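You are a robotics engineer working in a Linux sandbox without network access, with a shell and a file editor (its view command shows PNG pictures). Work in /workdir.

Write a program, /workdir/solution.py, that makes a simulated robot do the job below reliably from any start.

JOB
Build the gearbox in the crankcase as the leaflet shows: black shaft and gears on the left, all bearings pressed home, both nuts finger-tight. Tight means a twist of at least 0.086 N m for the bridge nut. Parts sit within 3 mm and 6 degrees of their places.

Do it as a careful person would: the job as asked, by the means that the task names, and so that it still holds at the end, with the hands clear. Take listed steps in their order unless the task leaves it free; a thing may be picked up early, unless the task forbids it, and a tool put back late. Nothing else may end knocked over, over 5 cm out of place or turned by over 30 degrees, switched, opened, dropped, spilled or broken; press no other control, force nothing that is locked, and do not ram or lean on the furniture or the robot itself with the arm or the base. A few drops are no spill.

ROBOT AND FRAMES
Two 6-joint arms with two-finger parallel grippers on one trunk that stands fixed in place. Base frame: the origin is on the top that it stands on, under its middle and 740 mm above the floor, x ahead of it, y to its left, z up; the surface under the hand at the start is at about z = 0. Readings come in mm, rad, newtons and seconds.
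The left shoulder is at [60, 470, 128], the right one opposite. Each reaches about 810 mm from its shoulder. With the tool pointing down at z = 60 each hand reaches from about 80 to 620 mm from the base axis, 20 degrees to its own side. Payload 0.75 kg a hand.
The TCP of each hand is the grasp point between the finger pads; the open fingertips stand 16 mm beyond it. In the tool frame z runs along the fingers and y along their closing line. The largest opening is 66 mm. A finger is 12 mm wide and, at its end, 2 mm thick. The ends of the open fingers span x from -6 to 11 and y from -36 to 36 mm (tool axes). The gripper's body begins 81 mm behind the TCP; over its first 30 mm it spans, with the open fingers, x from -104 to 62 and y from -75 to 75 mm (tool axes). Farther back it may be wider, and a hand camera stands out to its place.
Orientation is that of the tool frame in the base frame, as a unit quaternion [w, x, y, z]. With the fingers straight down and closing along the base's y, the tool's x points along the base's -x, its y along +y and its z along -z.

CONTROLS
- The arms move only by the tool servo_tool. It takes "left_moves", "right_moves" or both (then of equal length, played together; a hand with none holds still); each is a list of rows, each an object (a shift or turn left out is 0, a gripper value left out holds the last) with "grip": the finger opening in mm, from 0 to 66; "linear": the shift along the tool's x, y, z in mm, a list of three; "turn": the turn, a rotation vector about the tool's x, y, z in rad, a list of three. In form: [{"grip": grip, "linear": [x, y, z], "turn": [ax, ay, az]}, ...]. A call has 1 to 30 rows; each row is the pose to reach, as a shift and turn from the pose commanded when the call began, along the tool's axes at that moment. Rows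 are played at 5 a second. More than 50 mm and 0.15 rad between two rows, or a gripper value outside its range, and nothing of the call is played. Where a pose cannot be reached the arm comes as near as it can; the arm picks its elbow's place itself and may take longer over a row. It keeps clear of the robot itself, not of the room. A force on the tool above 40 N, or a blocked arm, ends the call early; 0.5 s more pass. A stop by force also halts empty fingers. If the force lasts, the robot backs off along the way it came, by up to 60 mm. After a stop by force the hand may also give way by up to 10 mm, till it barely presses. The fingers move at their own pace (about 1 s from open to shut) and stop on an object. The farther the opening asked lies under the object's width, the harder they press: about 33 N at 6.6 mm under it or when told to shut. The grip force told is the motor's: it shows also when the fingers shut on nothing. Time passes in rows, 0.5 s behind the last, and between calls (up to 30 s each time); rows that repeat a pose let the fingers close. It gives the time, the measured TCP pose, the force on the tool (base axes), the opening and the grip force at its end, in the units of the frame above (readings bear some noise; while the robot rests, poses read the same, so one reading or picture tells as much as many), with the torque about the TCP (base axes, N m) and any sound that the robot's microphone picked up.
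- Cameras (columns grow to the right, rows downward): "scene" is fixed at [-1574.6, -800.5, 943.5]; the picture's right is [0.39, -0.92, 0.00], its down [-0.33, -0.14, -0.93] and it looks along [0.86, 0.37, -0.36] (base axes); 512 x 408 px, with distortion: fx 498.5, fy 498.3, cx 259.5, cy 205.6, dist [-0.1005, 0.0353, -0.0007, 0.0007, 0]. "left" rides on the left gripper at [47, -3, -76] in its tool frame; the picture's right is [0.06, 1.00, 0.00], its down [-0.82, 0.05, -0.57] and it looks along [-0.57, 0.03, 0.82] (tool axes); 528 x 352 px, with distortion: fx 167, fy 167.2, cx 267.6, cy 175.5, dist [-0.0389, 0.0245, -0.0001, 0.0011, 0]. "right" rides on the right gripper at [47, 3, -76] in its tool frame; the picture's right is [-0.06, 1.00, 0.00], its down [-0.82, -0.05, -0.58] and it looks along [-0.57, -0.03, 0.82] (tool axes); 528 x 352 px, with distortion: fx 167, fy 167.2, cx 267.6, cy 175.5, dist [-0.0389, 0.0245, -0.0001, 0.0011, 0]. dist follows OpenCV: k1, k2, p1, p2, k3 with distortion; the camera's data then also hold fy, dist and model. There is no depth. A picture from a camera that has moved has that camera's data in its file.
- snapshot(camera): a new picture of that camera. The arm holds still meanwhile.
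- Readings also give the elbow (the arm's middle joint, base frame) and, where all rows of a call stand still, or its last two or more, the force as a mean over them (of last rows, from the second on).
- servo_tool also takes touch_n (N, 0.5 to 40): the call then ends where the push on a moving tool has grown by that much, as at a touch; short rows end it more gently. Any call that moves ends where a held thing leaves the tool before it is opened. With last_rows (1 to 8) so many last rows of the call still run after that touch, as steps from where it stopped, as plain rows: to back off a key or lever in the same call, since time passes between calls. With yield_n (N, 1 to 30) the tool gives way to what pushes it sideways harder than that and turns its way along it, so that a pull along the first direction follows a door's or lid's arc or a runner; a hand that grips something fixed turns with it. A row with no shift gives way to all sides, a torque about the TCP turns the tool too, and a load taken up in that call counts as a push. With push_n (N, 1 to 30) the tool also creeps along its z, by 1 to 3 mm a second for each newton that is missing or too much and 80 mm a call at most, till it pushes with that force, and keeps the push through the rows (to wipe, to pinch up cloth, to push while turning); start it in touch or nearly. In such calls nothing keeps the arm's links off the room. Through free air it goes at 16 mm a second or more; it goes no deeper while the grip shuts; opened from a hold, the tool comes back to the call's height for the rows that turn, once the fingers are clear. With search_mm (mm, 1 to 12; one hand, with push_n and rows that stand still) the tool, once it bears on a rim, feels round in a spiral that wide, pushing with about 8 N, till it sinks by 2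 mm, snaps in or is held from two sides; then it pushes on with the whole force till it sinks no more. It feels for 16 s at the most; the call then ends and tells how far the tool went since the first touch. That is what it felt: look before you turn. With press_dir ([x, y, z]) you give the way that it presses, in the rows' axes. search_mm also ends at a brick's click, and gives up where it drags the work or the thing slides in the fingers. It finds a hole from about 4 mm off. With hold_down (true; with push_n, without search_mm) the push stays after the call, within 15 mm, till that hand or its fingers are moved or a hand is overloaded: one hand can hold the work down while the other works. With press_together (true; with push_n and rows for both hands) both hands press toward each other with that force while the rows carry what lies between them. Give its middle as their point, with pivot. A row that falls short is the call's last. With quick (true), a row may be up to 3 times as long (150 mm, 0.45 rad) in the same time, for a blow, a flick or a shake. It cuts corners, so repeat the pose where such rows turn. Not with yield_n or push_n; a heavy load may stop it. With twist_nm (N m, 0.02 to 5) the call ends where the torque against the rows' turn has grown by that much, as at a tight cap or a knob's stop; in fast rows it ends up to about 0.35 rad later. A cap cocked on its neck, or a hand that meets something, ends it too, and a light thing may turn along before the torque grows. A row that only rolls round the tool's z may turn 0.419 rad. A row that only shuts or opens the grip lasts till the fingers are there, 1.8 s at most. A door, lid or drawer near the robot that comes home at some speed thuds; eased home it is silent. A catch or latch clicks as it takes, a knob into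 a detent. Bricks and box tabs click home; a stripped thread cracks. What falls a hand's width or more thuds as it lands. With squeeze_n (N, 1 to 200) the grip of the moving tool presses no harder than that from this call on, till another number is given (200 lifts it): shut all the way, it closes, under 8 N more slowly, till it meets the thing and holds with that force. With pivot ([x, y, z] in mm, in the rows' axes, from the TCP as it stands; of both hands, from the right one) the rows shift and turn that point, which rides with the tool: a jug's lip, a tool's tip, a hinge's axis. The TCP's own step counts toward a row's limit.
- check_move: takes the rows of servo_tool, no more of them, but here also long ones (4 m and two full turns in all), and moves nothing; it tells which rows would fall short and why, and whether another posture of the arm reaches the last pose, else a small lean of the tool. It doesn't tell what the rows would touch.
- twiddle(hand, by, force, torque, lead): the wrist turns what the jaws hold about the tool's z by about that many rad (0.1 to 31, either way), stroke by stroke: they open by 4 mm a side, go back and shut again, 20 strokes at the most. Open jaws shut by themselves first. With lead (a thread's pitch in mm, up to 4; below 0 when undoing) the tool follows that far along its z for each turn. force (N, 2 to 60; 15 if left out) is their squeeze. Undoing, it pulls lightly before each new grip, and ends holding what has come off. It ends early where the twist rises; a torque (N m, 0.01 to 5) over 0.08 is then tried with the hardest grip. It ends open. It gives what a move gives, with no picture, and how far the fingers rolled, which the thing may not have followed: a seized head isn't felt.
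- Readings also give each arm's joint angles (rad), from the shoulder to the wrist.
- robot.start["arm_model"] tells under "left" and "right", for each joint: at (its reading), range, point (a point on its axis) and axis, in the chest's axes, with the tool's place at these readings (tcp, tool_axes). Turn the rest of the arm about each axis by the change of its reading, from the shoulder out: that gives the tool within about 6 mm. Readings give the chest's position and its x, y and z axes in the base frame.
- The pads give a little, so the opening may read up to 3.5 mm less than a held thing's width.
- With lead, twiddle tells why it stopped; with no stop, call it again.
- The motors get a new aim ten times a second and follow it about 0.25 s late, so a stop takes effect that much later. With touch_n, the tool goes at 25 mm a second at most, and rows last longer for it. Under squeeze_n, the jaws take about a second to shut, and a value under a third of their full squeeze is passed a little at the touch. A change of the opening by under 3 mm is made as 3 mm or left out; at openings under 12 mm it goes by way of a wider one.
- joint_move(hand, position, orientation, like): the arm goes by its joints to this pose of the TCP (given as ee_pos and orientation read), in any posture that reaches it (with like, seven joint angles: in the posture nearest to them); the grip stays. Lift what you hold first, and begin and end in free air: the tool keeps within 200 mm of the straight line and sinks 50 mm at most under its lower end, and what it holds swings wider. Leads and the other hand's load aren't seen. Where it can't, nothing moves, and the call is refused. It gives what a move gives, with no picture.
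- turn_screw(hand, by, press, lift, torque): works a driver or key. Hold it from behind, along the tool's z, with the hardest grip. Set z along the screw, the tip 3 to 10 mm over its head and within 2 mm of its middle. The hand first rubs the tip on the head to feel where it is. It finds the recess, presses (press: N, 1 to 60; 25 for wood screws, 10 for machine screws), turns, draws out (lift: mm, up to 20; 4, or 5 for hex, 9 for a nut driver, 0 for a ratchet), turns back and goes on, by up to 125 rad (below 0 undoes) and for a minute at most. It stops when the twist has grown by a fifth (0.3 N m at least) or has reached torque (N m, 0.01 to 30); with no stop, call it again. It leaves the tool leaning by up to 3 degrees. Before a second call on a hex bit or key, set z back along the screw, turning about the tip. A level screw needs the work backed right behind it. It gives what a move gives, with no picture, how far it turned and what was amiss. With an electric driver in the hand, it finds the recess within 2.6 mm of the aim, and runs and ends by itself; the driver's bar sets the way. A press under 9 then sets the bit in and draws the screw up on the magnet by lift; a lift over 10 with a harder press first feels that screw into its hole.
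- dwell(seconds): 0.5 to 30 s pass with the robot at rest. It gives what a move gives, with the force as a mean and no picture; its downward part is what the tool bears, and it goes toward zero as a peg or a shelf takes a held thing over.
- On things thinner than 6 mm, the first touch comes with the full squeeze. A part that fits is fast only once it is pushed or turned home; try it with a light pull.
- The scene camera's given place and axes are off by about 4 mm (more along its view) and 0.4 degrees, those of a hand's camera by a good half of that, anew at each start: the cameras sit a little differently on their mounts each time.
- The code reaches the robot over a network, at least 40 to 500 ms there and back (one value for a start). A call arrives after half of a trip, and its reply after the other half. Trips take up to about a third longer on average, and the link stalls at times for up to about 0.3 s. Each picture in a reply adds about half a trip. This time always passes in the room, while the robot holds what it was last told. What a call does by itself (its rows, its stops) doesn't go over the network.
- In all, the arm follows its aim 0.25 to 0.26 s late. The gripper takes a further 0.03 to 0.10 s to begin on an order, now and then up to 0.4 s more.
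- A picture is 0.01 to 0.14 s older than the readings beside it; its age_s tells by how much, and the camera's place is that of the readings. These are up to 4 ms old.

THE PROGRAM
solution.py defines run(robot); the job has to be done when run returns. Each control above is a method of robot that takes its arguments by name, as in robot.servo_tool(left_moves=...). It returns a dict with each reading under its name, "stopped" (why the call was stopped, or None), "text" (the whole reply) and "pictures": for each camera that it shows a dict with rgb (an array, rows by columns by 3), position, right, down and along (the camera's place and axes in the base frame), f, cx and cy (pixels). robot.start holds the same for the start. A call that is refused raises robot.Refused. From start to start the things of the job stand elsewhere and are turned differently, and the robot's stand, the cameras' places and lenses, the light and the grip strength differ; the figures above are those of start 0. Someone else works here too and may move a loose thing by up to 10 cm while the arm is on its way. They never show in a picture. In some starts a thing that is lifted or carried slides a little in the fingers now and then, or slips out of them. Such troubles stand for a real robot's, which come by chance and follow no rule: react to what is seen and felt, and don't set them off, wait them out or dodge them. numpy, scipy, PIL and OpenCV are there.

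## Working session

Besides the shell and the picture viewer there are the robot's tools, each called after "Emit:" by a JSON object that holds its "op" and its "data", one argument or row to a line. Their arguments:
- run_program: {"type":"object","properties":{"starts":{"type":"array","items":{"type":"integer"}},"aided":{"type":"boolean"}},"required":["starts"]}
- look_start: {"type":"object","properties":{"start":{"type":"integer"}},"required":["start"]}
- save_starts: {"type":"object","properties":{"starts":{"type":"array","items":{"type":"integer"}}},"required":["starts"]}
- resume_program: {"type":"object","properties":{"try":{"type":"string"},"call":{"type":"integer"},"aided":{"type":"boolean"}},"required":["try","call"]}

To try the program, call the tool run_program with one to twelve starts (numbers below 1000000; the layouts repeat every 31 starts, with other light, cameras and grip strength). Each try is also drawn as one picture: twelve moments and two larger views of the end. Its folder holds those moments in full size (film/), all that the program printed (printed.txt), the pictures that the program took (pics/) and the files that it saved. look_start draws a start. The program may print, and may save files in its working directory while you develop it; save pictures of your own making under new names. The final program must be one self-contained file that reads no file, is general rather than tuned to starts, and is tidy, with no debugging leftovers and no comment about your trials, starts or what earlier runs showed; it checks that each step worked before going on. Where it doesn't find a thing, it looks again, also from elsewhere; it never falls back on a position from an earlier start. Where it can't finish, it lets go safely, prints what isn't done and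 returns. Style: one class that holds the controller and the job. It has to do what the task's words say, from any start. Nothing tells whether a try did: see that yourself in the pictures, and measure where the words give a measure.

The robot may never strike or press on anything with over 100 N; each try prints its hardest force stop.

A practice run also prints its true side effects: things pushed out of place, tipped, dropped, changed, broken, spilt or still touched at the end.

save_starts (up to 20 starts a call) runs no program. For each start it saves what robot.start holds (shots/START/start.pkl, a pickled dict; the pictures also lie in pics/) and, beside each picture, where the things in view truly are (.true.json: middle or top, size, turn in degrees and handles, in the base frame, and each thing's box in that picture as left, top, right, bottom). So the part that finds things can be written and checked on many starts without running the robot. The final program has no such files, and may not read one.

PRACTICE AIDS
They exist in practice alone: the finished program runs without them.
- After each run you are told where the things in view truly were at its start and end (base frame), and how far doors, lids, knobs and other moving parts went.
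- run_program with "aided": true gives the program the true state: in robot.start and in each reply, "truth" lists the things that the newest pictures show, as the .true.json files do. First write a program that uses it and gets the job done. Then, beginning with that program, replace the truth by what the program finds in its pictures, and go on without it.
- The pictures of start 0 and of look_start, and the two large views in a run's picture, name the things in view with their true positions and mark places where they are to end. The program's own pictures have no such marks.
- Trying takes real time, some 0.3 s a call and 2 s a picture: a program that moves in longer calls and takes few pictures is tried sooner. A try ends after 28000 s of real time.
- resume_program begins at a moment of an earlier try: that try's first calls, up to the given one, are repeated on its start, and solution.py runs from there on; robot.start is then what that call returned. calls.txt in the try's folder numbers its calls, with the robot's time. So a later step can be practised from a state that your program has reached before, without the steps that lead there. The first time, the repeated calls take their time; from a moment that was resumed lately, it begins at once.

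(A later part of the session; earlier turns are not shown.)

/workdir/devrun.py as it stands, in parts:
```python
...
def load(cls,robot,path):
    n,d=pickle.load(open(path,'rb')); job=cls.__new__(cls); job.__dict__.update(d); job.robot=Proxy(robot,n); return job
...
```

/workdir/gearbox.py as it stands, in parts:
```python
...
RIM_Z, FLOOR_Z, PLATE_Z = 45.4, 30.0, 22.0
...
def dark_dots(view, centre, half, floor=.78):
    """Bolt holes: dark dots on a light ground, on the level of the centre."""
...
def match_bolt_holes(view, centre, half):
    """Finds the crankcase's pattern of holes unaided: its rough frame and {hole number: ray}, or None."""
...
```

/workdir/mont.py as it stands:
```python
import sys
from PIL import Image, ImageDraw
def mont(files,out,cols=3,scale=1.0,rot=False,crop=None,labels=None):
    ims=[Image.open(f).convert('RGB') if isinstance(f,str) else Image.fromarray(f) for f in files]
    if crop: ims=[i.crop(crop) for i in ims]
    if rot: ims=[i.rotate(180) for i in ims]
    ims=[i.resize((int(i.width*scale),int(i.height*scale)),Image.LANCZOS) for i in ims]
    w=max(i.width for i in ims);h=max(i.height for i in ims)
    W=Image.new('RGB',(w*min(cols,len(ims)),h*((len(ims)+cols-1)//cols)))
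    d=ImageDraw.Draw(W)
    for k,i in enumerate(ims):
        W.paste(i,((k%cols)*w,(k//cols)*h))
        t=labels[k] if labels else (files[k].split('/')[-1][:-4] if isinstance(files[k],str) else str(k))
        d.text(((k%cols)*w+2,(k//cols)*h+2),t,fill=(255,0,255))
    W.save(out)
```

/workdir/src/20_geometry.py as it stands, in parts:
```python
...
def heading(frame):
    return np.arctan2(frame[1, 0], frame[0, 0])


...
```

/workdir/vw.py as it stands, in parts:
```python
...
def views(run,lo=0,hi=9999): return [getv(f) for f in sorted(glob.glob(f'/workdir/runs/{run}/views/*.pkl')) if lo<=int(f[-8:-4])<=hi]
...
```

Emit:
{"op": "run_program", "data": {
  "starts": [32,33,36,37,39,40,42,44,45,48,49,50],
  "aided": true
}}

```text
start 32: the program ran to its end; ended at 4501 s after 1138 calls; force stops 0; side effects: none; picture: runs/051_start32/film.png
truly, at the start (base frame, mm): main shaft middle [392.0, 263.0, 42.0], turned 76.0 degrees; output shaft middle [430.0, 75.0, 56.0], turned -93.0 degrees; white ringed silver gear middle [223.0, -298.0, 6.0], turned -30.0 degrees; red ringed black gear middle [138.0, 159.0, 6.0], turned 148.0 degrees; red ringed silver gear middle [386.0, -227.0, 6.0], turned 167.0 degrees; yellow ringed black gear middle [177.0, 318.0, 6.0], turned -81.0 degrees; yellow ringed silver gear middle [98.0, -72.0, 6.0], turned -90.0 degrees; blue ringed black gear middle [123.0, 64.0, 6.0], turned 171.0 degrees; blue ringed silver gear middle [251.0, -418.0, 6.0], turned 129.0 degrees; brass spacer middle [428.0, 323.0, 4.0], turned -95.0 degrees; brass spacer middle [382.0, 363.0, 4.0], turned 3.0 degrees; bearing bridge middle [530.0, -347.0, 5.0], turned -155.0 degrees; front sprocket middle [199.0, -547.0, 6.0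], turned -92.0 degrees; large bearing middle [238.0, 119.0, 5.0], turned -27.0 degrees; large bearing middle [317.0, 187.0, 5.0], turned -96.0 degrees; small bearing middle [315.0, 126.0, 4.0], turned -117.0 degrees
truly, at the end (base frame, mm): main shaft middle [392.0, 263.0, 42.0], turned 76.0 degrees; output shaft middle [324.0, -82.0, 39.0], turned 176.0 degrees; white ringed silver gear middle [223.0, -298.0, 6.0], turned -30.0 degrees; red ringed black gear middle [138.0, 159.0, 6.0], turned 148.0 degrees; red ringed silver gear middle [386.0, -227.0, 6.0], turned 167.0 degrees; yellow ringed black gear middle [177.0, 318.0, 6.0], turned -81.0 degrees; yellow ringed silver gear middle [98.0, -72.0, 6.0], turned -90.0 degrees; blue ringed black gear middle [123.0, 64.0, 6.0], turned 171.0 degrees; blue ringed silver gear middle [251.0, -418.0, 6.0], turned 129.0 degrees; brass spacer middle [382.0, 363.0, 4.0], turned 3.0 degrees; bearing bridge middle [530.0, -347.0, 5.0], turned -155.0 degrees; front sprocket middle [199.0, -547.0, 6.0], turned -92.0 degrees; large bearing middle [276.0, -29.0, 35.0], turned 19.0 degrees; large bearing middle [276.0, -71.0, 35.0], turned -97.0 degrees; small bearing middle [315.0, 126.0, 4.0], turned -117.0 degrees; small bearing middle [279.0, 326.0, 4.0], turned -72.0 degrees
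Trouble: the large bearing has stuck on its way in.
Trouble: the output shaft slipped in the fingers.
.py", line 1140, in shift
    return self.play(arm, [*via, start + lead, angles + load + lead], **options)
           ~~~~~~~~~^^^^^^^^^^^^^^^^^^^^^^^^^^^^^^^^^^^^^^^^^^^^^^^^^^^^^^^^^^^^
  File "/workdir/gearbox.py", line 1111, in play
    stopped = self.call("servo_tool", **{arm.side + "_moves": rows}, **options)
  File "/workdir/inj.py", line 16, in call
    return Dev.call(s,control,**k)
           ~~~~~~~~^^^^^^^^^^^^^^^
  File "/workdir/dev.py", line 16, in call
    if s.robot.t>s.cap: raise SystemExit('time cap')
                        ^^^^^^^^^^^^^^^^^^^^^^^^^^^^
SystemExit: time cap

start 33: the program ran to its end; ended at 2093 s after 1193 calls; force stops 0; side effects: none; picture: runs/051_start33/film.png
truly, at the start (base frame, mm): main shaft middle [565.0, 411.0, 42.0], turned -143.0 degrees; output shaft middle [412.0, 331.0, 56.0], turned -88.0 degrees; white ringed silver gear middle [234.0, -130.0, 6.0], turned -73.0 degrees; red ringed black gear middle [171.0, 328.0, 6.0], turned 68.0 degrees; red ringed silver gear middle [335.0, -2.0, 6.0], turned -151.0 degrees; yellow ringed black gear middle [112.0, 337.0, 6.0], turned 1.0 degrees; yellow ringed silver gear middle [128.0, -18.0, 6.0], turned 145.0 degrees; blue ringed black gear middle [178.0, 167.0, 6.0], turned -73.0 degrees; blue ringed silver gear middle [255.0, -239.0, 6.0], turned -49.0 degrees; brass spacer middle [412.0, 465.0, 4.0], turned 101.0 degrees; brass spacer middle [361.0, 470.0, 4.0], turned 2.0 degrees; bearing bridge middle [441.0, -205.0, 5.0], turned 39.0 degrees; front sprocket middle [144.0, -260.0, 6.0], turned 107.0 degrees; large bearing middle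 [253.0, 312.0, 5.0], turned 114.0 degrees; large bearing middle [332.0, 329.0, 5.0], turned -164.0 degrees; small bearing middle [317.0, 417.0, 4.0], turned -158.0 degrees
truly, at the end (base frame, mm): main shaft middle [276.0, 171.0, 73.0], turned -167.0 degrees; output shaft middle [276.0, 129.0, 80.0], turned -70.0 degrees; bearing bridge middle [276.0, 150.0, 105.0], turned 90.0 degrees; front sprocket middle [276.0, 130.0, 118.0], turned 47.0 degrees; bridge nut middle [276.0, 68.0, 115.0], turned -1.0 degrees; small bearing middle [276.0, 171.0, 108.0], turned -171.0 degrees; shaft board middle [411.0, 366.0, 8.0], turned -89.0 degrees; box of nitrile gloves middle [656.0, -380.0, 33.0], turned -95.0 degrees; leaflet middle [561.0, 151.0, 133.0], turned -87.0 degrees
Trouble: the large bearing does not go in.
Trouble: the red black gear slipped in the fingers.
Trouble: the yellow silver gear slipped in the fingers.
Trouble: the blue black gear slipped in the fingers.
Trouble: the blue black gear slipped in the fingers.
Trouble: the small bearing slipped in the fingers.
Trouble: the small bearing had to be turned over.
The gearbox is built.

start 36: the program ran to its end; ended at 2187 s after 1108 calls; force stops 0; side effects: none; picture: runs/051_start36/film.png
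truly, at the start (base frame, mm): main shaft middle [384.0, 158.0, 42.0], turned 69.0 degrees; output shaft middle [456.0, 80.0, 56.0], turned -87.0 degrees; white ringed silver gear middle [205.0, -308.0, 6.0], turned 95.0 degrees; red ringed black gear middle [138.0, 224.0, 6.0], turned 93.0 degrees; red ringed silver gear middle [396.0, -57.0, 6.0], turned -143.0 degrees; yellow ringed black gear middle [207.0, 370.0, 6.0], turned 73.0 degrees; yellow ringed silver gear middle [176.0, -193.0, 6.0], turned 164.0 degrees; blue ringed black gear middle [104.0, 91.0, 6.0], turned -149.0 degrees; blue ringed silver gear middle [41.0, -175.0, 6.0], turned -56.0 degrees; brass spacer middle [243.0, 497.0, 4.0], turned 29.0 degrees; brass spacer middle [399.0, 212.0, 4.0], turned 97.0 degrees; bearing bridge middle [441.0, -299.0, 5.0], turned 91.0 degrees; front sprocket middle [323.0, -447.0, 6.0], turned -155.0 degrees; large bearing middle [209.0, 146.0, 5.0], turned -86.0 degrees; large bearing middle [271.0, 192.0, 5.0], turned -66.0 degrees; small bearing middle [397.0, 285.0, 4.0], turned -125.0 degrees
truly, at the end (base frame, mm): main shaft middle [276.0, 21.0, 73.0], turned -63.0 degrees; white ringed silver gear middle [276.0, -21.0, 49.0], turned 148.0 degrees; red ringed silver gear middle [276.0, -21.0, 61.0], turned 158.0 degrees; yellow ringed silver gear middle [276.0, -21.0, 73.0], turned 117.0 degrees; blue ringed black gear middle [276.0, 21.0, 85.0], turned -139.0 degrees; bearing bridge middle [276.0, 0.0, 105.0], turned 90.0 degrees; front sprocket middle [276.0, -21.0, 118.0], turned -172.0 degrees; small bearing middle [276.0, 21.0, 108.0], turned 161.0 degrees; bridge nut middle [276.0, 82.0, 115.0], turned 26.0 degrees; small bearing middle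 [276.0, -20.0, 108.0], turned 150.0 degrees; bridge nut middle [276.0, -82.0, 115.0], turned -34.0 degrees; box of nitrile gloves middle [656.0, -530.0, 33.0], turned -95.0 degrees; shaft board middle [452.0, 117.0, 8.0], turned -89.0 degrees
Trouble: the main shaft slipped in the fingers.
Trouble: the main shaft is not where it was.
Trouble: the red black gear slipped in the fingers.
Trouble: the fingers could not get round the red black gear.
Trouble: the yellow silver gear slipped in the fingers.
Trouble: the sprocket slipped in the fingers.
The gearbox is built.

start 37: the program ran to its end; ended at 4503 s after 1230 calls; force stops 0; side effects: none; picture: runs/051_start37/film.png
truly, at the start (base frame, mm): main shaft middle [338.0, 130.0, 42.0], turned 59.0 degrees; output shaft middle [436.0, 142.0, 56.0], turned -78.0 degrees; white ringed silver gear middle [199.0, -329.0, 6.0], turned -104.0 degrees; red ringed black gear middle [186.0, 145.0, 6.0], turned -133.0 degrees; red ringed silver gear middle [382.0, -216.0, 6.0], turned -109.0 degrees; yellow ringed black gear middle [136.0, 322.0, 6.0], turned 27.0 degrees; yellow ringed silver gear middle [278.0, -243.0, 6.0], turned 169.0 degrees; blue ringed black gear middle [155.0, -75.0, 6.0], turned 56.0 degrees; blue ringed silver gear middle [216.0, -423.0, 6.0], turned -45.0 degrees; brass spacer middle [518.0, 346.0, 4.0], turned -175.0 degrees; bearing bridge middle [386.0, -446.0, 5.0], turned -88.0 degrees; front sprocket middle [127.0, -197.0, 6.0], turned 131.0 degrees; large bearing middle [237.0, 86.0, 5.0], turned 171.0 degrees; large bearing middle [261.0, 238.0, 5.0], turned -84.0 degrees; small bearing middle [412.0, 270.0, 4.0], turned -87.0 degrees; bridge nut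 middle [264.0, -313.0, 5.0], turned 111.0 degrees
truly, at the end (base frame, mm): main shaft middle [338.0, 130.0, 42.0], turned 59.0 degrees; output shaft middle [304.0, -49.0, 79.0], turned -92.0 degrees; white ringed silver gear middle [199.0, -329.0, 6.0], turned -104.0 degrees; red ringed black gear middle [186.0, 145.0, 6.0], turned -133.0 degrees; red ringed silver gear middle [382.0, -216.0, 6.0], turned -109.0 degrees; yellow ringed black gear middle [136.0, 322.0, 6.0], turned 27.0 degrees; yellow ringed silver gear middle [278.0, -243.0, 6.0], turned 169.0 degrees; blue ringed black gear middle [155.0, -75.0, 6.0], turned 56.0 degrees; blue ringed silver gear middle [216.0, -423.0, 6.0], turned -45.0 degrees; brass spacer middle [162.0, 256.0, 4.0], turned 121.0 degrees; brass spacer middle [518.0, 346.0, 4.0], turned -175.0 degrees; bearing bridge middle [386.0, -446.0, 5.0], turned -88.0 degrees; front sprocket middle [127.0, -197.0, 6.0], turned 131.0 degrees; large bearing middle [276.0, -29.0, 35.0], turned -159.0 degrees; large bearing middle [276.0, -71.0, 35.0], turned -67.0 degrees; small bearing middle [412.0, 270.0, 4.0], turned -87.0 degrees
Trouble: the large bearing slipped in the fingers.
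Trouble: the output shaft slipped in the fingers.
.py", line 1140, in shift
    return self.play(arm, [*via, start + lead, angles + load + lead], **options)
           ~~~~~~~~~^^^^^^^^^^^^^^^^^^^^^^^^^^^^^^^^^^^^^^^^^^^^^^^^^^^^^^^^^^^^
  File "/workdir/gearbox.py", line 1111, in play
    stopped = self.call("servo_tool", **{arm.side + "_moves": rows}, **options)
  File "/workdir/inj.py", line 16, in call
    return Dev.call(s,control,**k)
           ~~~~~~~~^^^^^^^^^^^^^^^
  File "/workdir/dev.py", line 16, in call
    if s.robot.t>s.cap: raise SystemExit('time cap')
                        ^^^^^^^^^^^^^^^^^^^^^^^^^^^^
SystemExit: time cap

start 39: the program ran to its end; ended at 2129 s after 1148 calls; force stops 1, the hardest at 56 N; side effects: none; picture: runs/051_start39/film.png
truly, at the start (base frame, mm): main shaft middle [486.0, 348.0, 42.0], turned -43.0 degrees; output shaft middle [431.0, 199.0, 56.0], turned -110.0 degrees; white ringed silver gear middle [94.0, -212.0, 6.0], turned -42.0 degrees; red ringed black gear middle [265.0, 226.0, 6.0], turned 78.0 degrees; red ringed silver gear middle [417.0, -28.0, 6.0], turned -161.0 degrees; yellow ringed black gear middle [172.0, 369.0, 6.0], turned -170.0 degrees; yellow ringed silver gear middle [123.0, -87.0, 6.0], turned 25.0 degrees; blue ringed silver gear middle [226.0, -262.0, 6.0], turned -23.0 degrees; brass spacer middle [404.0, 519.0, 4.0], turned -50.0 degrees; brass spacer middle [362.0, 337.0, 4.0], turned 102.0 degrees; bearing bridge middle [506.0, -231.0, 5.0], turned 104.0 degrees; front sprocket middle [383.0, -166.0, 6.0], turned -86.0 degrees; large bearing middle [475.0, 67.0, 5.0], turned 169.0 degrees; large bearing middle [281.0, 298.0, 5.0], turned 51.0 degrees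; small bearing middle [358.0, 404.0, 4.0], turned 56.0 degrees; bridge nut middle [326.0, -248.0, 5.0], turned 79.0 degrees
truly, at the end (base frame, mm): main shaft middle [276.0, 71.0, 73.0], turned -149.0 degrees; output shaft middle [276.0, 29.0, 80.0], turned -103.0 degrees; white ringed silver gear middle [276.0, 29.0, 49.0], turned -132.0 degrees; red ringed silver gear middle [276.0, 29.0, 61.0], turned 168.0 degrees; yellow ringed silver gear middle [276.0, 29.0, 73.0], turned 40.0 degrees; blue ringed black gear middle [276.0, 71.0, 85.0], turned 173.0 degrees; blue ringed silver gear middle [276.0, 29.0, 85.0], turned -7.0 degrees; bearing bridge middle [276.0, 50.0, 105.0], turned 90.0 degrees; front sprocket middle [275.0, 29.0, 118.0], turned -167.0 degrees; small bearing middle [276.0, 71.0, 108.0], turned -136.0 degrees; bridge nut middle [276.0, -32.0, 115.0], turned -91.0 degrees; shaft board middle [442.0, 232.0, 8.0], turned -111.0 degrees; box of nitrile gloves middle [656.0, -480.0, 33.0], turned -95.0 degrees
Trouble: the white gear slipped in the fingers.
Trouble: the red silver gear is not where it was.
Trouble: the yellow silver gear is not where it was.
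Trouble: the yellow black gear slipped in the fingers.
Trouble: the blue black gear slipped in the fingers.
Trouble: the small bearing slipped in the fingers.
Trouble: the small bearing slipped in the fingers.
Trouble: the fingers could not get round the small bearing.
Trouble: the nut does not tighten.
The gearbox is built.

start 40: the program ran to its end; ended at 1843 s after 995 calls; force stops 0; side effects: none; picture: runs/051_start40/film.png
truly, at the start (base frame, mm): main shaft middle [458.0, 228.0, 42.0], turned 139.0 degrees; output shaft middle [400.0, 192.0, 56.0], turned -85.0 degrees; white ringed silver gear middle [172.0, -199.0, 6.0], turned 105.0 degrees; red ringed black gear middle [185.0, 271.0, 6.0], turned 82.0 degrees; red ringed silver gear middle [270.0, -266.0, 6.0], turned 116.0 degrees; yellow ringed black gear middle [46.0, 223.0, 6.0], turned -19.0 degrees; yellow ringed silver gear middle [293.0, -140.0, 6.0], turned -106.0 degrees; blue ringed black gear middle [148.0, 170.0, 6.0], turned 159.0 degrees; blue ringed silver gear middle [125.0, -281.0, 6.0], turned -164.0 degrees; brass spacer middle [518.0, 261.0, 4.0], turned -61.0 degrees; brass spacer middle [248.0, 341.0, 4.0], turned -30.0 degrees; bearing bridge middle [415.0, -422.0, 5.0], turned -174.0 degrees; front sprocket middle [192.0, -450.0, 6.0], turned 143.0 degrees; large bearing middle [286.0, 144.0, 5.0], turned -138.0 degrees; large bearing middle [324.0, 242.0, 5.0], turned -77.0 degrees; small bearing middle [321.0, 309.0, 4.0], turned 5.0 degrees
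truly, at the end (base frame, mm): main shaft middle [276.0, 21.0, 73.0], turned 73.0 degrees; output shaft middle [276.0, -21.0, 80.0], turned -88.0 degrees; white ringed silver gear middle [276.0, -21.0, 49.0], turned 112.0 degrees; red ringed silver gear middle [276.0, -21.0, 61.0], turned 134.0 degrees; yellow ringed silver gear middle [276.0, -21.0, 73.0], turned -132.0 degrees; blue ringed black gear middle [276.0, 21.0, 85.0], turned 141.0 degrees; blue ringed silver gear middle [276.0, -20.0, 85.0], turned -129.0 degrees; bearing bridge middle [276.0, 0.0, 105.0], turned -90.0 degrees; front sprocket middle [276.0, -21.0, 118.0], turned -152.0 degrees; small bearing middle [276.0, 20.0, 108.0], turned -54.0 degrees; bridge nut middle [276.0, -82.0, 115.0], turned -32.0 degrees; small bearing middle [276.0, -21.0, 108.0], turned -29.0 degrees; bridge nut middle [276.0, 82.0, 115.0], turned -160.0 degrees; shaft board middle [396.0, 227.0, 8.0], turned -85.0 degrees; box of nitrile gloves middle [656.0, -530.0, 33.0], turned -95.0 degrees
Trouble: the large bearing slipped in the fingers.
Trouble: the yellow black gear slipped in the fingers.
Trouble: the spacer slipped in the fingers.
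Trouble: the bridge slipped in the fingers.
The gearbox is built.

start 42: the program ran to its end; ended at 461 s after 186 calls; force stops 0; side effects: none; picture: runs/051_start42/film.png
truly, at the start (base frame, mm): main shaft middle [397.0, 170.0, 49.0], turned -91.0 degrees; output shaft middle [396.0, 100.0, 56.0], turned -91.0 degrees; white ringed silver gear middle [260.0, -326.0, 6.0], turned -97.0 degrees; red ringed black gear middle [230.0, 123.0, 6.0], turned -58.0 degrees; red ringed silver gear middle [299.0, -228.0, 6.0], turned -114.0 degrees; yellow ringed black gear middle [207.0, 362.0, 6.0], turned -123.0 degrees; yellow ringed silver gear middle [151.0, -63.0, 6.0], turned 55.0 degrees; blue ringed black gear middle [137.0, 127.0, 6.0], turned 14.0 degrees; blue ringed silver gear middle [60.0, -338.0, 6.0], turned -115.0 degrees; brass spacer middle [200.0, 297.0, 4.0], turned 169.0 degrees; bearing bridge middle [508.0, -420.0, 5.0], turned -83.0 degrees; front sprocket middle [302.0, -508.0, 6.0], turned 168.0 degrees; large bearing middle [320.0, 94.0, 5.0], turned -36.0 degrees; large bearing middle [240.0, 216.0, 5.0], turned 176.0 degrees; small bearing middle [324.0, 200.0, 4.0], turned 175.0 degrees; bridge nut middle [366.0, -402.0, 5.0], turned -52.0 degrees
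truly, at the end (base frame, mm): main shaft middle [397.0, 170.0, 49.0], turned -91.0 degrees; output shaft middle [396.0, 100.0, 56.0], turned -91.0 degrees; white ringed silver gear middle [260.0, -326.0, 6.0], turned -97.0 degrees; red ringed black gear middle [230.0, 123.0, 6.0], turned -58.0 degrees; red ringed silver gear middle [299.0, -228.0, 6.0], turned -114.0 degrees; yellow ringed silver gear middle [151.0, -63.0, 6.0], turned 55.0 degrees; blue ringed black gear middle [137.0, 127.0, 6.0], turned 14.0 degrees; blue ringed silver gear middle [60.0, -338.0, 6.0], turned -115.0 degrees; bearing bridge middle [508.0, -420.0, 5.0], turned -83.0 degrees; front sprocket middle [302.0, -508.0, 6.0], turned 168.0 degrees; large bearing middle [320.0, 94.0, 5.0], turned -36.0 degrees; large bearing middle [240.0, 216.0, 5.0], turned 176.0 degrees; small bearing middle [324.0, 200.0, 4.0], turned 175.0 degrees; bridge nut middle [366.0, -402.0, 5.0], turned -52.0 degrees; small bearing middle [370.0, 324.0, 4.0], turned 44.0 degrees; bridge nut middle [357.0, -440.0, 5.0], turned -177.0 degrees
Trouble: the crankcase was not found.
Trouble: the crankcase was not found.
Not fitted: large bearing, large bearing, output shaft, main shaft, white gear, red silver gear, red black gear, yellow silver gear, yellow black gear, blue silver gear, blue black gear, spacer, spacer, bridge, small bearing, small bearing, nut, nut, sprocket.

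start 44: the program ran to its end; ended at 4529 s after 1191 calls; force stops 0; side effects: none; picture: runs/051_start44/film.png
truly, at the start (base frame, mm): main shaft middle [405.0, 359.0, 49.0], turned -97.0 degrees; output shaft middle [397.0, 289.0, 56.0], turned -97.0 degrees; white ringed silver gear middle [335.0, -57.0, 6.0], turned 5.0 degrees; red ringed black gear middle [183.0, 379.0, 6.0], turned -172.0 degrees; red ringed silver gear middle [383.0, 94.0, 6.0], turned 61.0 degrees; yellow ringed silver gear middle [229.0, -23.0, 6.0], turned 80.0 degrees; blue ringed black gear middle [132.0, 224.0, 6.0], turned 32.0 degrees; blue ringed silver gear middle [249.0, -106.0, 6.0], turned -177.0 degrees; brass spacer middle [397.0, 623.0, 4.0], turned 1.0 degrees; brass spacer middle [274.0, 297.0, 4.0], turned -107.0 degrees; bearing bridge middle [557.0, -152.0, 5.0], turned -22.0 degrees; front sprocket middle [131.0, 45.0, 6.0], turned 87.0 degrees; large bearing middle [330.0, 294.0, 5.0], turned -114.0 degrees; large bearing middle [339.0, 411.0, 5.0], turned 175.0 degrees; small bearing middle [418.0, 452.0, 4.0], turned -92.0 degrees; bridge nut middle [402.0, -242.0, 5.0], turned -26.0 degrees
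truly, at the end (base frame, mm): main shaft middle [405.0, 359.0, 49.0], turned -97.0 degrees; output shaft middle [308.0, 119.0, 39.0], turned 5.0 degrees; white ringed silver gear middle [335.0, -57.0, 6.0], turned 5.0 degrees; red ringed black gear middle [183.0, 379.0, 6.0], turned -172.0 degrees; red ringed silver gear middle [398.0, 90.0, 6.0], turned 54.0 degrees; yellow ringed black gear middle [116.0, 595.0, 6.0], turned -78.0 degrees; yellow ringed silver gear middle [229.0, -23.0, 6.0], turned 80.0 degrees; blue ringed black gear middle [132.0, 224.0, 6.0], turned 32.0 degrees; blue ringed silver gear middle [249.0, -106.0, 6.0], turned -177.0 degrees; brass spacer middle [274.0, 297.0, 4.0], turned -107.0 degrees; bearing bridge middle [557.0, -152.0, 5.0], turned -22.0 degrees; front sprocket middle [131.0, 45.0, 6.0], turned 87.0 degrees; large bearing middle [276.0, 171.0, 35.0], turned -129.0 degrees; large bearing middle [276.0, 129.0, 35.0], turned 144.0 degrees; small bearing middle [418.0, 452.0, 4.0], turned -92.0 degrees; bridge nut middle [402.0, -242.0, 5.0], turned -26.0 degrees
Trouble: the output shaft slipped in the fingers.
Trouble: the fingers could not get round the output shaft.
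Trouble: the fingers could not get round the output shaft.
Trouble: the output shaft is not where it was.
Trouble: the output shaft is not where it was.
Trouble: the output shaft is not where it was.
Trouble: the output shaft is not where it was.
.py", line 1140, in shift
    return self.play(arm, [*via, start + lead, angles + load + lead], **options)
           ~~~~~~~~~^^^^^^^^^^^^^^^^^^^^^^^^^^^^^^^^^^^^^^^^^^^^^^^^^^^^^^^^^^^^
  File "/workdir/gearbox.py", line 1111, in play
    stopped = self.call("servo_tool", **{arm.side + "_moves": rows}, **options)
  File "/workdir/inj.py", line 16, in call
    return Dev.call(s,control,**k)
           ~~~~~~~~^^^^^^^^^^^^^^^
  File "/workdir/dev.py", line 16, in call
    if s.robot.t>s.cap: raise SystemExit('time cap')
                        ^^^^^^^^^^^^^^^^^^^^^^^^^^^^
SystemExit: time cap

start 45: the program ran to its end; ended at 4526 s after 1606 calls; force stops 0; side effects: none; picture: runs/051_start45/film.png
truly, at the start (base frame, mm): main shaft middle [458.0, 136.0, 42.0], turned -152.0 degrees; output shaft middle [406.0, 35.0, 56.0], turned -90.0 degrees; white ringed silver gear middle [91.0, -311.0, 6.0], turned -103.0 degrees; red ringed black gear middle [244.0, 16.0, 6.0], turned -74.0 degrees; red ringed silver gear middle [297.0, -295.0, 6.0], turned 49.0 degrees; yellow ringed black gear middle [156.0, 198.0, 6.0], turned 27.0 degrees; yellow ringed silver gear middle [89.0, -182.0, 6.0], turned -163.0 degrees; blue ringed black gear middle [163.0, -2.0, 6.0], turned -61.0 degrees; blue ringed silver gear middle [190.0, -354.0, 6.0], turned 34.0 degrees; brass spacer middle [445.0, -29.0, 4.0], turned -43.0 degrees; bearing bridge middle [157.0, -640.0, 5.0], turned 161.0 degrees; front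 sprocket middle [407.0, -417.0, 6.0], turned -122.0 degrees; large bearing middle [333.0, -19.0, 5.0], turned -83.0 degrees; large bearing middle [283.0, 83.0, 5.0], turned 22.0 degrees; small bearing middle [313.0, 141.0, 4.0], turned -81.0 degrees; bridge nut middle [385.0, -333.0, 5.0], turned 109.0 degrees
truly, at the end (base frame, mm): main shaft middle [276.0, -129.0, 73.0], turned 174.0 degrees; output shaft middle [276.0, -170.0, 80.0], turned -179.0 degrees; white ringed silver gear middle [276.0, -171.0, 49.0], turned -102.0 degrees; red ringed silver gear middle [276.0, -171.0, 61.0], turned 14.0 degrees; yellow ringed black gear middle [276.0, -129.0, 73.0], turned -2.0 degrees; yellow ringed silver gear middle [276.0, -170.0, 73.0], turned 165.0 degrees; blue ringed black gear middle [276.0, -129.0, 85.0], turned -165.0 degrees; blue ringed silver gear middle [276.0, -171.0, 85.0], turned -89.0 degrees; brass spacer middle [276.0, -171.0, 95.0], turned -44.0 degrees; brass spacer middle [276.0, -129.0, 95.0], turned -34.0 degrees; bearing bridge middle [346.0, -175.0, 49.0], turned -60.0 degrees; front sprocket middle [407.0, -417.0, 6.0], turned -122.0 degrees; small bearing middle [313.0, 141.0, 4.0], turned -81.0 degrees; bridge nut middle [385.0, -333.0, 5.0], turned 109.0 degrees; small bearing middle [436.0, 196.0, 4.0], turned 170.0 degrees; bridge nut middle [326.0, -561.0, 5.0], turned 166.0 degrees
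Trouble: the large bearing is not where it was.
Trouble: the large bearing does not go in.
Trouble: the blue silver gear slipped in the fingers.
Trouble: the blue black gear slipped in the fingers.
Trouble: the blue black gear slipped in the fingers.
Trouble: the bridge slipped in the fingers.
.py", line 1140, in shift
    return self.play(arm, [*via, start + lead, angles + load + lead], **options)
           ~~~~~~~~~^^^^^^^^^^^^^^^^^^^^^^^^^^^^^^^^^^^^^^^^^^^^^^^^^^^^^^^^^^^^
  File "/workdir/gearbox.py", line 1111, in play
    stopped = self.call("servo_tool", **{arm.side + "_moves": rows}, **options)
  File "/workdir/inj.py", line 16, in call
    return Dev.call(s,control,**k)
           ~~~~~~~~^^^^^^^^^^^^^^^
  File "/workdir/dev.py", line 16, in call
    if s.robot.t>s.cap: raise SystemExit('time cap')
                        ^^^^^^^^^^^^^^^^^^^^^^^^^^^^
SystemExit: time cap

start 48: the program ran to its end; ended at 4509 s after 1116 calls; force stops 0; side effects: none; picture: runs/051_start48/film.png
truly, at the start (base frame, mm): main shaft middle [248.0, 165.0, 42.0], turned -170.0 degrees; output shaft middle [406.0, 132.0, 56.0], turned -90.0 degrees; white ringed silver gear middle [271.0, -376.0, 6.0], turned -88.0 degrees; red ringed black gear middle [91.0, 199.0, 6.0], turned -143.0 degrees; red ringed silver gear middle [398.0, -102.0, 6.0], turned -162.0 degrees; yellow ringed black gear middle [92.0, 306.0, 6.0], turned 57.0 degrees; yellow ringed silver gear middle [247.0, -291.0, 6.0], turned -165.0 degrees; blue ringed black gear middle [122.0, -32.0, 6.0], turned 33.0 degrees; blue ringed silver gear middle [54.0, -309.0, 6.0], turned 6.0 degrees; brass spacer middle [391.0, 325.0, 4.0], turned -160.0 degrees; brass spacer middle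 [514.0, 78.0, 4.0], turned -91.0 degrees; bearing bridge middle [410.0, -303.0, 5.0], turned -98.0 degrees; front sprocket middle [360.0, -508.0, 6.0], turned -9.0 degrees; large bearing middle [321.0, 108.0, 5.0], turned -128.0 degrees; large bearing middle [191.0, 148.0, 5.0], turned -175.0 degrees; small bearing middle [218.0, 275.0, 4.0], turned -61.0 degrees
truly, at the end (base frame, mm): main shaft middle [248.0, 165.0, 42.0], turned -170.0 degrees; output shaft middle [307.0, -39.0, 79.0], turned -93.0 degrees; white ringed silver gear middle [271.0, -376.0, 6.0], turned -88.0 degrees; red ringed black gear middle [91.0, 199.0, 6.0], turned -143.0 degrees; red ringed silver gear middle [398.0, -102.0, 6.0], turned -162.0 degrees; yellow ringed black gear middle [92.0, 306.0, 6.0], turned 57.0 degrees; yellow ringed silver gear middle [247.0, -291.0, 6.0], turned -165.0 degrees; blue ringed black gear middle [122.0, -32.0, 6.0], turned 33.0 degrees; blue ringed silver gear middle [54.0, -309.0, 6.0], turned 6.0 degrees; brass spacer middle [514.0, 78.0, 4.0], turned -91.0 degrees; bearing bridge middle [410.0, -303.0, 5.0], turned -98.0 degrees; front sprocket middle [360.0, -508.0, 6.0], turned -9.0 degrees; large bearing middle [276.0, -29.0, 35.0], turned 142.0 degrees; large bearing middle [276.0, -71.0, 35.0], turned 156.0 degrees; small bearing middle [218.0, 275.0, 4.0], turned -61.0 degrees; bridge nut middle [231.0, -221.0, 5.0], turned 21.0 degrees
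Trouble: the output shaft slipped in the fingers.
Trouble: the output shaft slipped in the fingers.
.py", line 1140, in shift
    return self.play(arm, [*via, start + lead, angles + load + lead], **options)
           ~~~~~~~~~^^^^^^^^^^^^^^^^^^^^^^^^^^^^^^^^^^^^^^^^^^^^^^^^^^^^^^^^^^^^
  File "/workdir/gearbox.py", line 1111, in play
    stopped = self.call("servo_tool", **{arm.side + "_moves": rows}, **options)
  File "/workdir/inj.py", line 16, in call
    return Dev.call(s,control,**k)
           ~~~~~~~~^^^^^^^^^^^^^^^
  File "/workdir/dev.py", line 16, in call
    if s.robot.t>s.cap: raise SystemExit('time cap')
                        ^^^^^^^^^^^^^^^^^^^^^^^^^^^^
SystemExit: time cap

start 49: the program ran to its end; ended at 2415 s after 1109 calls; force stops 0; side effects: none; picture: runs/051_start49/film.png
truly, at the start (base frame, mm): main shaft middle [503.0, 286.0, 42.0], turned -49.0 degrees; output shaft middle [391.0, 252.0, 56.0], turned -85.0 degrees; white ringed silver gear middle [266.0, -283.0, 6.0], turned 136.0 degrees; red ringed black gear middle [236.0, 260.0, 6.0], turned -41.0 degrees; red ringed silver gear middle [337.0, -136.0, 6.0], turned -51.0 degrees; yellow ringed black gear middle [280.0, 487.0, 6.0], turned -43.0 degrees; yellow ringed silver gear middle [143.0, -47.0, 6.0], turned 170.0 degrees; blue ringed black gear middle [109.0, 70.0, 6.0], turned 174.0 degrees; blue ringed silver gear middle [87.0, -254.0, 6.0], turned 50.0 degrees; brass spacer middle [321.0, 193.0, 4.0], turned -110.0 degrees; brass spacer middle [42.0, 232.0, 4.0], turned 88.0 degrees; bearing bridge middle [484.0, -282.0, 5.0], turned 26.0 degrees; front sprocket middle [188.0, -154.0, 6.0], turned 149.0 degrees; large bearing middle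 [375.0, 192.0, 5.0], turned -87.0 degrees; large bearing middle [234.0, 196.0, 5.0], turned 54.0 degrees; small bearing middle [298.0, 369.0, 4.0], turned -66.0 degrees
truly, at the end (base frame, mm): main shaft middle [276.0, 71.0, 73.0], turned -21.0 degrees; output shaft middle [276.0, 30.0, 80.0], turned -104.0 degrees; white ringed silver gear middle [276.0, 30.0, 49.0], turned 163.0 degrees; red ringed silver gear middle [276.0, 29.0, 61.0], turned -50.0 degrees; yellow ringed black gear middle [276.0, 71.0, 73.0], turned -86.0 degrees; yellow ringed silver gear middle [276.0, 30.0, 73.0], turned 161.0 degrees; blue ringed black gear middle [276.0, 71.0, 85.0], turned -169.0 degrees; blue ringed silver gear middle [276.0, 30.0, 85.0], turned 69.0 degrees; bearing bridge middle [276.0, 50.0, 105.0], turned 90.0 degrees; front sprocket middle [276.0, 30.0, 118.0], turned 13.0 degrees; small bearing middle [276.0, 71.0, 108.0], turned 142.0 degrees; bridge nut middle [276.0, -32.0, 115.0], turned 141.0 degrees; shaft board middle [389.0, 286.0, 8.0], turned -85.0 degrees; box of nitrile gloves middle [656.0, -480.0, 33.0], turned -95.0 degrees
Trouble: the large bearing slipped in the fingers.
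Trouble: the red black gear slipped in the fingers.
Trouble: the red black gear slipped in the fingers.
Trouble: the spacer is not where it was.
Trouble: the spacer slipped in the fingers.
Trouble: the spacer had to be turned over.
Trouble: the bridge slipped in the fingers.
Trouble: the small bearing slipped in the fingers.
Trouble: the fingers could not get round the small bearing.
The gearbox is built.

start 50: the program ran to its end; ended at 4504 s after 1214 calls; force stops 0; side effects: none; picture: runs/051_start50/film.png
truly, at the start (base frame, mm): main shaft middle [556.0, 163.0, 42.0], turned -100.0 degrees; output shaft middle [391.0, 178.0, 56.0], turned -93.0 degrees; white ringed silver gear middle [260.0, -236.0, 6.0], turned -115.0 degrees; red ringed black gear middle [262.0, 172.0, 6.0], turned -38.0 degrees; red ringed silver gear middle [388.0, -136.0, 6.0], turned 180.0 degrees; yellow ringed black gear middle [97.0, 232.0, 6.0], turned 38.0 degrees; yellow ringed silver gear middle [122.0, -128.0, 6.0], turned 100.0 degrees; blue ringed black gear middle [182.0, 29.0, 6.0], turned -115.0 degrees; blue ringed silver gear middle [296.0, -331.0, 6.0], turned 1.0 degrees; bearing bridge middle [475.0, -517.0, 5.0], turned 147.0 degrees; front sprocket middle [400.0, -274.0, 6.0], turned 104.0 degrees; large bearing middle [254.0, 112.0, 5.0], turned -169.0 degrees; small bearing middle [334.0, 166.0, 4.0], turned -66.0 degrees; small bearing middle [458.0, 312.0, 4.0], turned 156.0 degrees; bridge nut middle [299.0, -412.0, 5.0], turned -151.0 degrees; shaft board middle [393.0, 213.0, 8.0], turned -93.0 degrees
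truly, at the end (base frame, mm): main shaft middle [556.0, 164.0, 42.0], turned -101.0 degrees; output shaft middle [276.0, -71.0, 80.0], turned -110.0 degrees; white ringed silver gear middle [260.0, -236.0, 6.0], turned -115.0 degrees; red ringed black gear middle [262.0, 172.0, 6.0], turned -38.0 degrees; red ringed silver gear middle [388.0, -136.0, 6.0], turned 180.0 degrees; yellow ringed black gear middle [97.0, 232.0, 6.0], turned 38.0 degrees; yellow ringed silver gear middle [122.0, -128.0, 6.0], turned 100.0 degrees; blue ringed black gear middle [182.0, 29.0, 6.0], turned -115.0 degrees; blue ringed silver gear middle [296.0, -331.0, 6.0], turned 1.0 degrees; brass spacer middle [561.0, 267.0, 4.0], turned -158.0 degrees; brass spacer middle [143.0, 313.0, 4.0], turned 84.0 degrees; bearing bridge middle [475.0, -517.0, 5.0], turned 147.0 degrees; front sprocket middle [400.0, -274.0, 6.0], turned 104.0 degrees; large bearing middle [276.0, -29.0, 35.0], turned -139.0 degrees; large bearing middle [276.0, -71.0, 35.0], turned 129.0 degrees; small bearing middle [334.0, 166.0, 4.0], turned -66.0 degrees
Trouble: the large bearing has stuck on its way in.
Trouble: the main shaft slipped in the fingers.
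Trouble: the main shaft was not found.
.py", line 1140, in shift
    return self.play(arm, [*via, start + lead, angles + load + lead], **options)
           ~~~~~~~~~^^^^^^^^^^^^^^^^^^^^^^^^^^^^^^^^^^^^^^^^^^^^^^^^^^^^^^^^^^^^
  File "/workdir/gearbox.py", line 1111, in play
    stopped = self.call("servo_tool", **{arm.side + "_moves": rows}, **options)
  File "/workdir/inj.py", line 16, in call
    return Dev.call(s,control,**k)
           ~~~~~~~~^^^^^^^^^^^^^^^
  File "/workdir/dev.py", line 16, in call
    if s.robot.t>s.cap: raise SystemExit('time cap')
                        ^^^^^^^^^^^^^^^^^^^^^^^^^^^^
SystemExit: time cap
```

```bash
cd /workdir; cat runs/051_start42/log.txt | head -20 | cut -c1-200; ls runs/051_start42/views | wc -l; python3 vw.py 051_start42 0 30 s
```

```text
186 t=461 END
186 STATE end t=461
80
[4, 6, 8, 10, 12, 14, 17, 20, 22, 24, 26, 28, 30]
```

View /workdir/v/a.png

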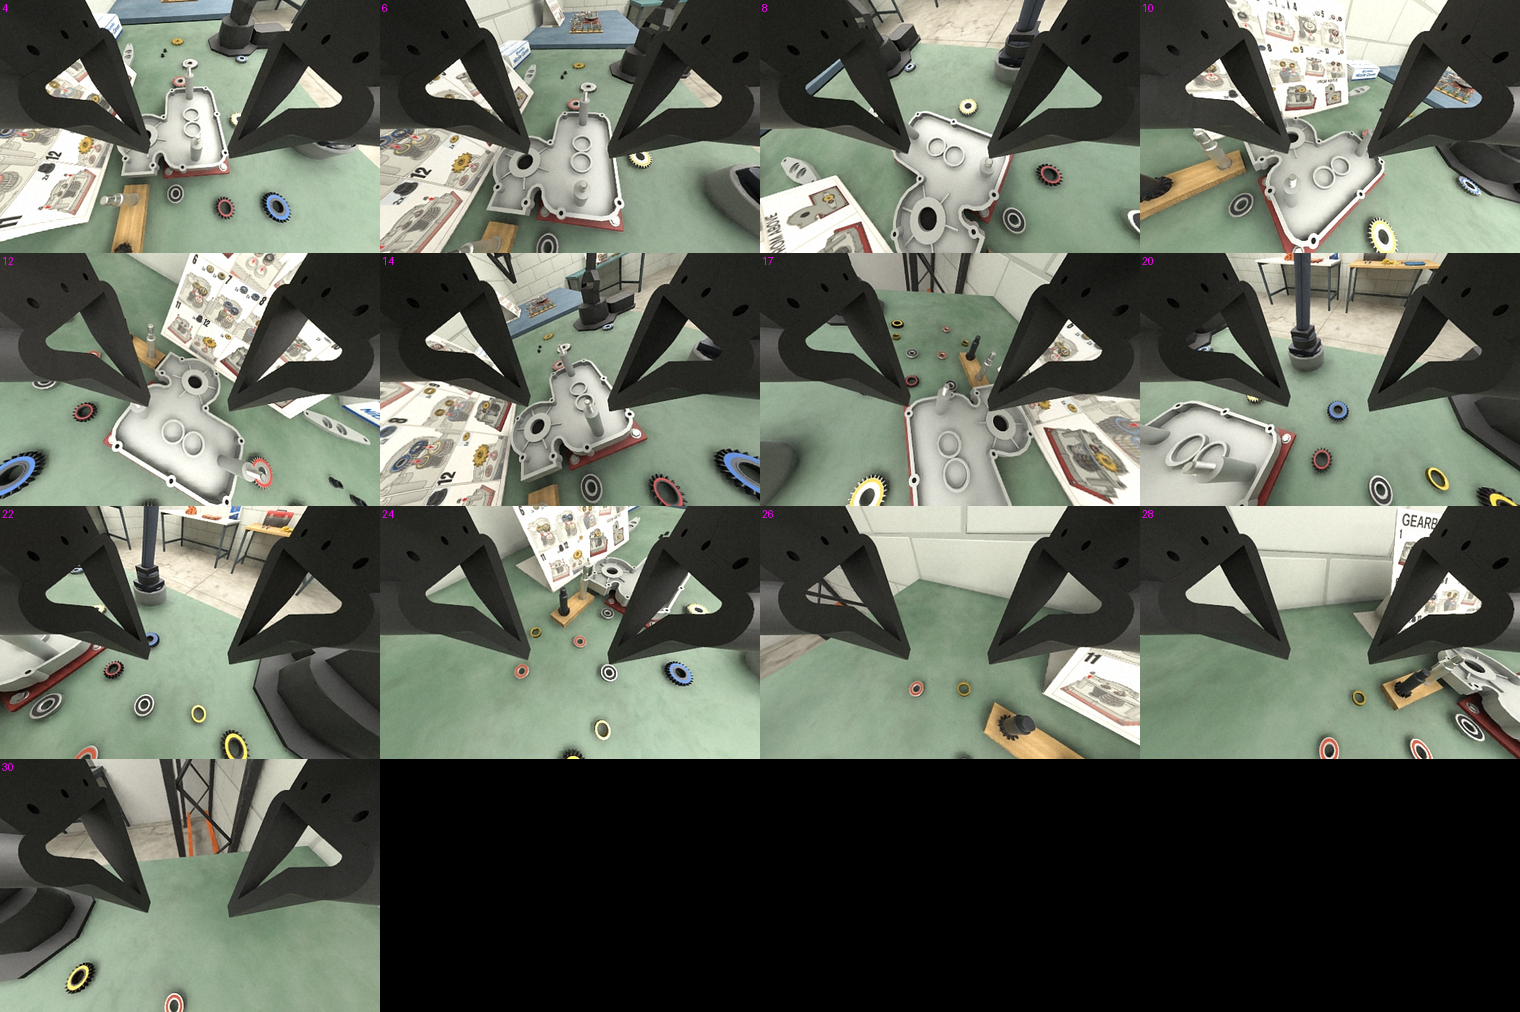

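```bash
cd /workdir; python3 vw.py 051_start42 46 72 s; cat > t_a.py <<'E'
from vw import *
n,d=pickle.load(open(sorted(glob.glob('runs/051_start42/state_*'))[-1],'rb')); print(d['case'][:3,3],heading(d['case']),[a.calibration for a in d['arms']],[(s.arm.side,len(s.marks)) for s in d['sightings']])
for v in views('051_start42',0,95):
    if v.side=='right' or v.n<18:
        c=np.array([276,-50,RIM_Z]); dots=dark_dots(v,c,230); m=match_bolt_holes(v,c,230); print(v.n,v.side,v.camera[:3,3],len(dots),m and (m[0][:2,3],round(heading(m[0]),2),list(map(int,m[1]))))
E
python3 t_a.py
```

```text
[48, 50, 52, 55, 57, 59, 61, 64, 66, 68, 70]
[273.   -44.43   0.  ] 0.008514676745433871 [array([-0.  , -0.  ,  2.12,  0.  ,  0.01,  0.  , -0.01,  0.  , -0.04,  0.04, -0.01,  1.5 ,  2.54,  0.48, -0.  ,  0.  ,  0.  ]), array([0., 0., 0., 0., 0., 0., 0., 0., 0., 0., 0., 0., 0., 0., 0., 0., 0.])] [('left', 5), ('left', 7), ('left', 6), ('left', 2), ('left', 8), ('left', 1), ('left', 7), ('left', 2), ('left', 9), ('left', 1), ('left', 6), ('left', 2), ('left', 3), ('left', 3), ('left', 1), ('left', 3), ('left', 3), ('left', 4), ('left', 1), ('left', 1), ('left', 1), ('left', 2), ('left', 3), ('left', 2), ('left', 2), ('left', 2), ('left', 6), ('left', 7), ('left', 6), ('left', 2), ('left', 8), ('left', 1), ('left', 7), ('left', 2), ('left', 9), ('left', 1), ('left', 5), ('left', 1), ('left', 3), ('left', 3), ('left', 1), ('left', 3), ('left', 2), ('left', 4), ('left', 1), ('left', 1), ('left', 1), ('left', 2), ('left', 3), ('left', 2), ('left', 2), ('left', 2)]
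4 left [283.3 105.2 265.9] 9 (array([264.52, -64.  ]), np.float64(0.03), [1, 2, 3, 4, 6, 7, 8])
6 left [276.66  72.2  251.94] 9 (array([270.4 , -44.27]), np.float64(0.02), [0, 2, 3, 4, 6, 7, 8])
8 left [299.28  39.76 255.78] 6 (array([273.89, -44.75]), np.float64(0.0), [1, 2, 4, 5, 7, 8])
10 left [226.54  61.47 247.45] 8 (array([270.57, -43.72]), np.float64(0.01), [0, 1, 2, 3, 4, 5, 7, 8])
12 left [251.42  -1.77 261.85] 8 (array([272.35, -45.1 ]), np.float64(0.0), [0, 1, 3, 4, 5, 6, 7])
14 left [278.27 120.68 244.3 ] 10 (array([272.49, -44.09]), np.float64(0.01), [0, 1, 2, 3, 4, 5, 6, 7, 8])
17 left [232.85 -38.66 256.4 ] 6 (array([273.8 , -45.62]), np.float64(0.01), [0, 1, 4, 5, 7])
48 right [285.8 -89.9 266.3] 1 None
50 right [233.4 -50.1 269.9] 0 None
52 right [307.8 -80.4 274.3] 2 None
55 right [246.1 -12.  270.7] 0 None
57 right [ 281.3 -105.5  270.6] 2 None
59 right [233.4 -66.7 272.4] 0 None
61 right [289.5 -26.  264.8] 1 None
64 right [221.4  36.4 273.3] 0 None
66 right [ 275.4 -226.2  271.7] 2 None
68 right [ 230.5 -178.8  270.9] 0 None
70 right [287.7 -85.  258.9] 2 None
73 right [221.4 -19.9 271.8] 0 None
75 right [ 278.5 -166.3  272.5] 2 None
77 right [ 232.4 -122.5  271.6] 0 None
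79 right [273.4 -20.7 246.1] 0 None
82 right [201.5  37.9 266.8] 0 None
84 right [ 267.7 -305.   273.5] 0 None
86 right [ 234.6 -251.2  269. ] 0 None
89 right [276.2  39.6 250.1] 0 None
92 right [203.3  94.5 264.2] 0 None
```

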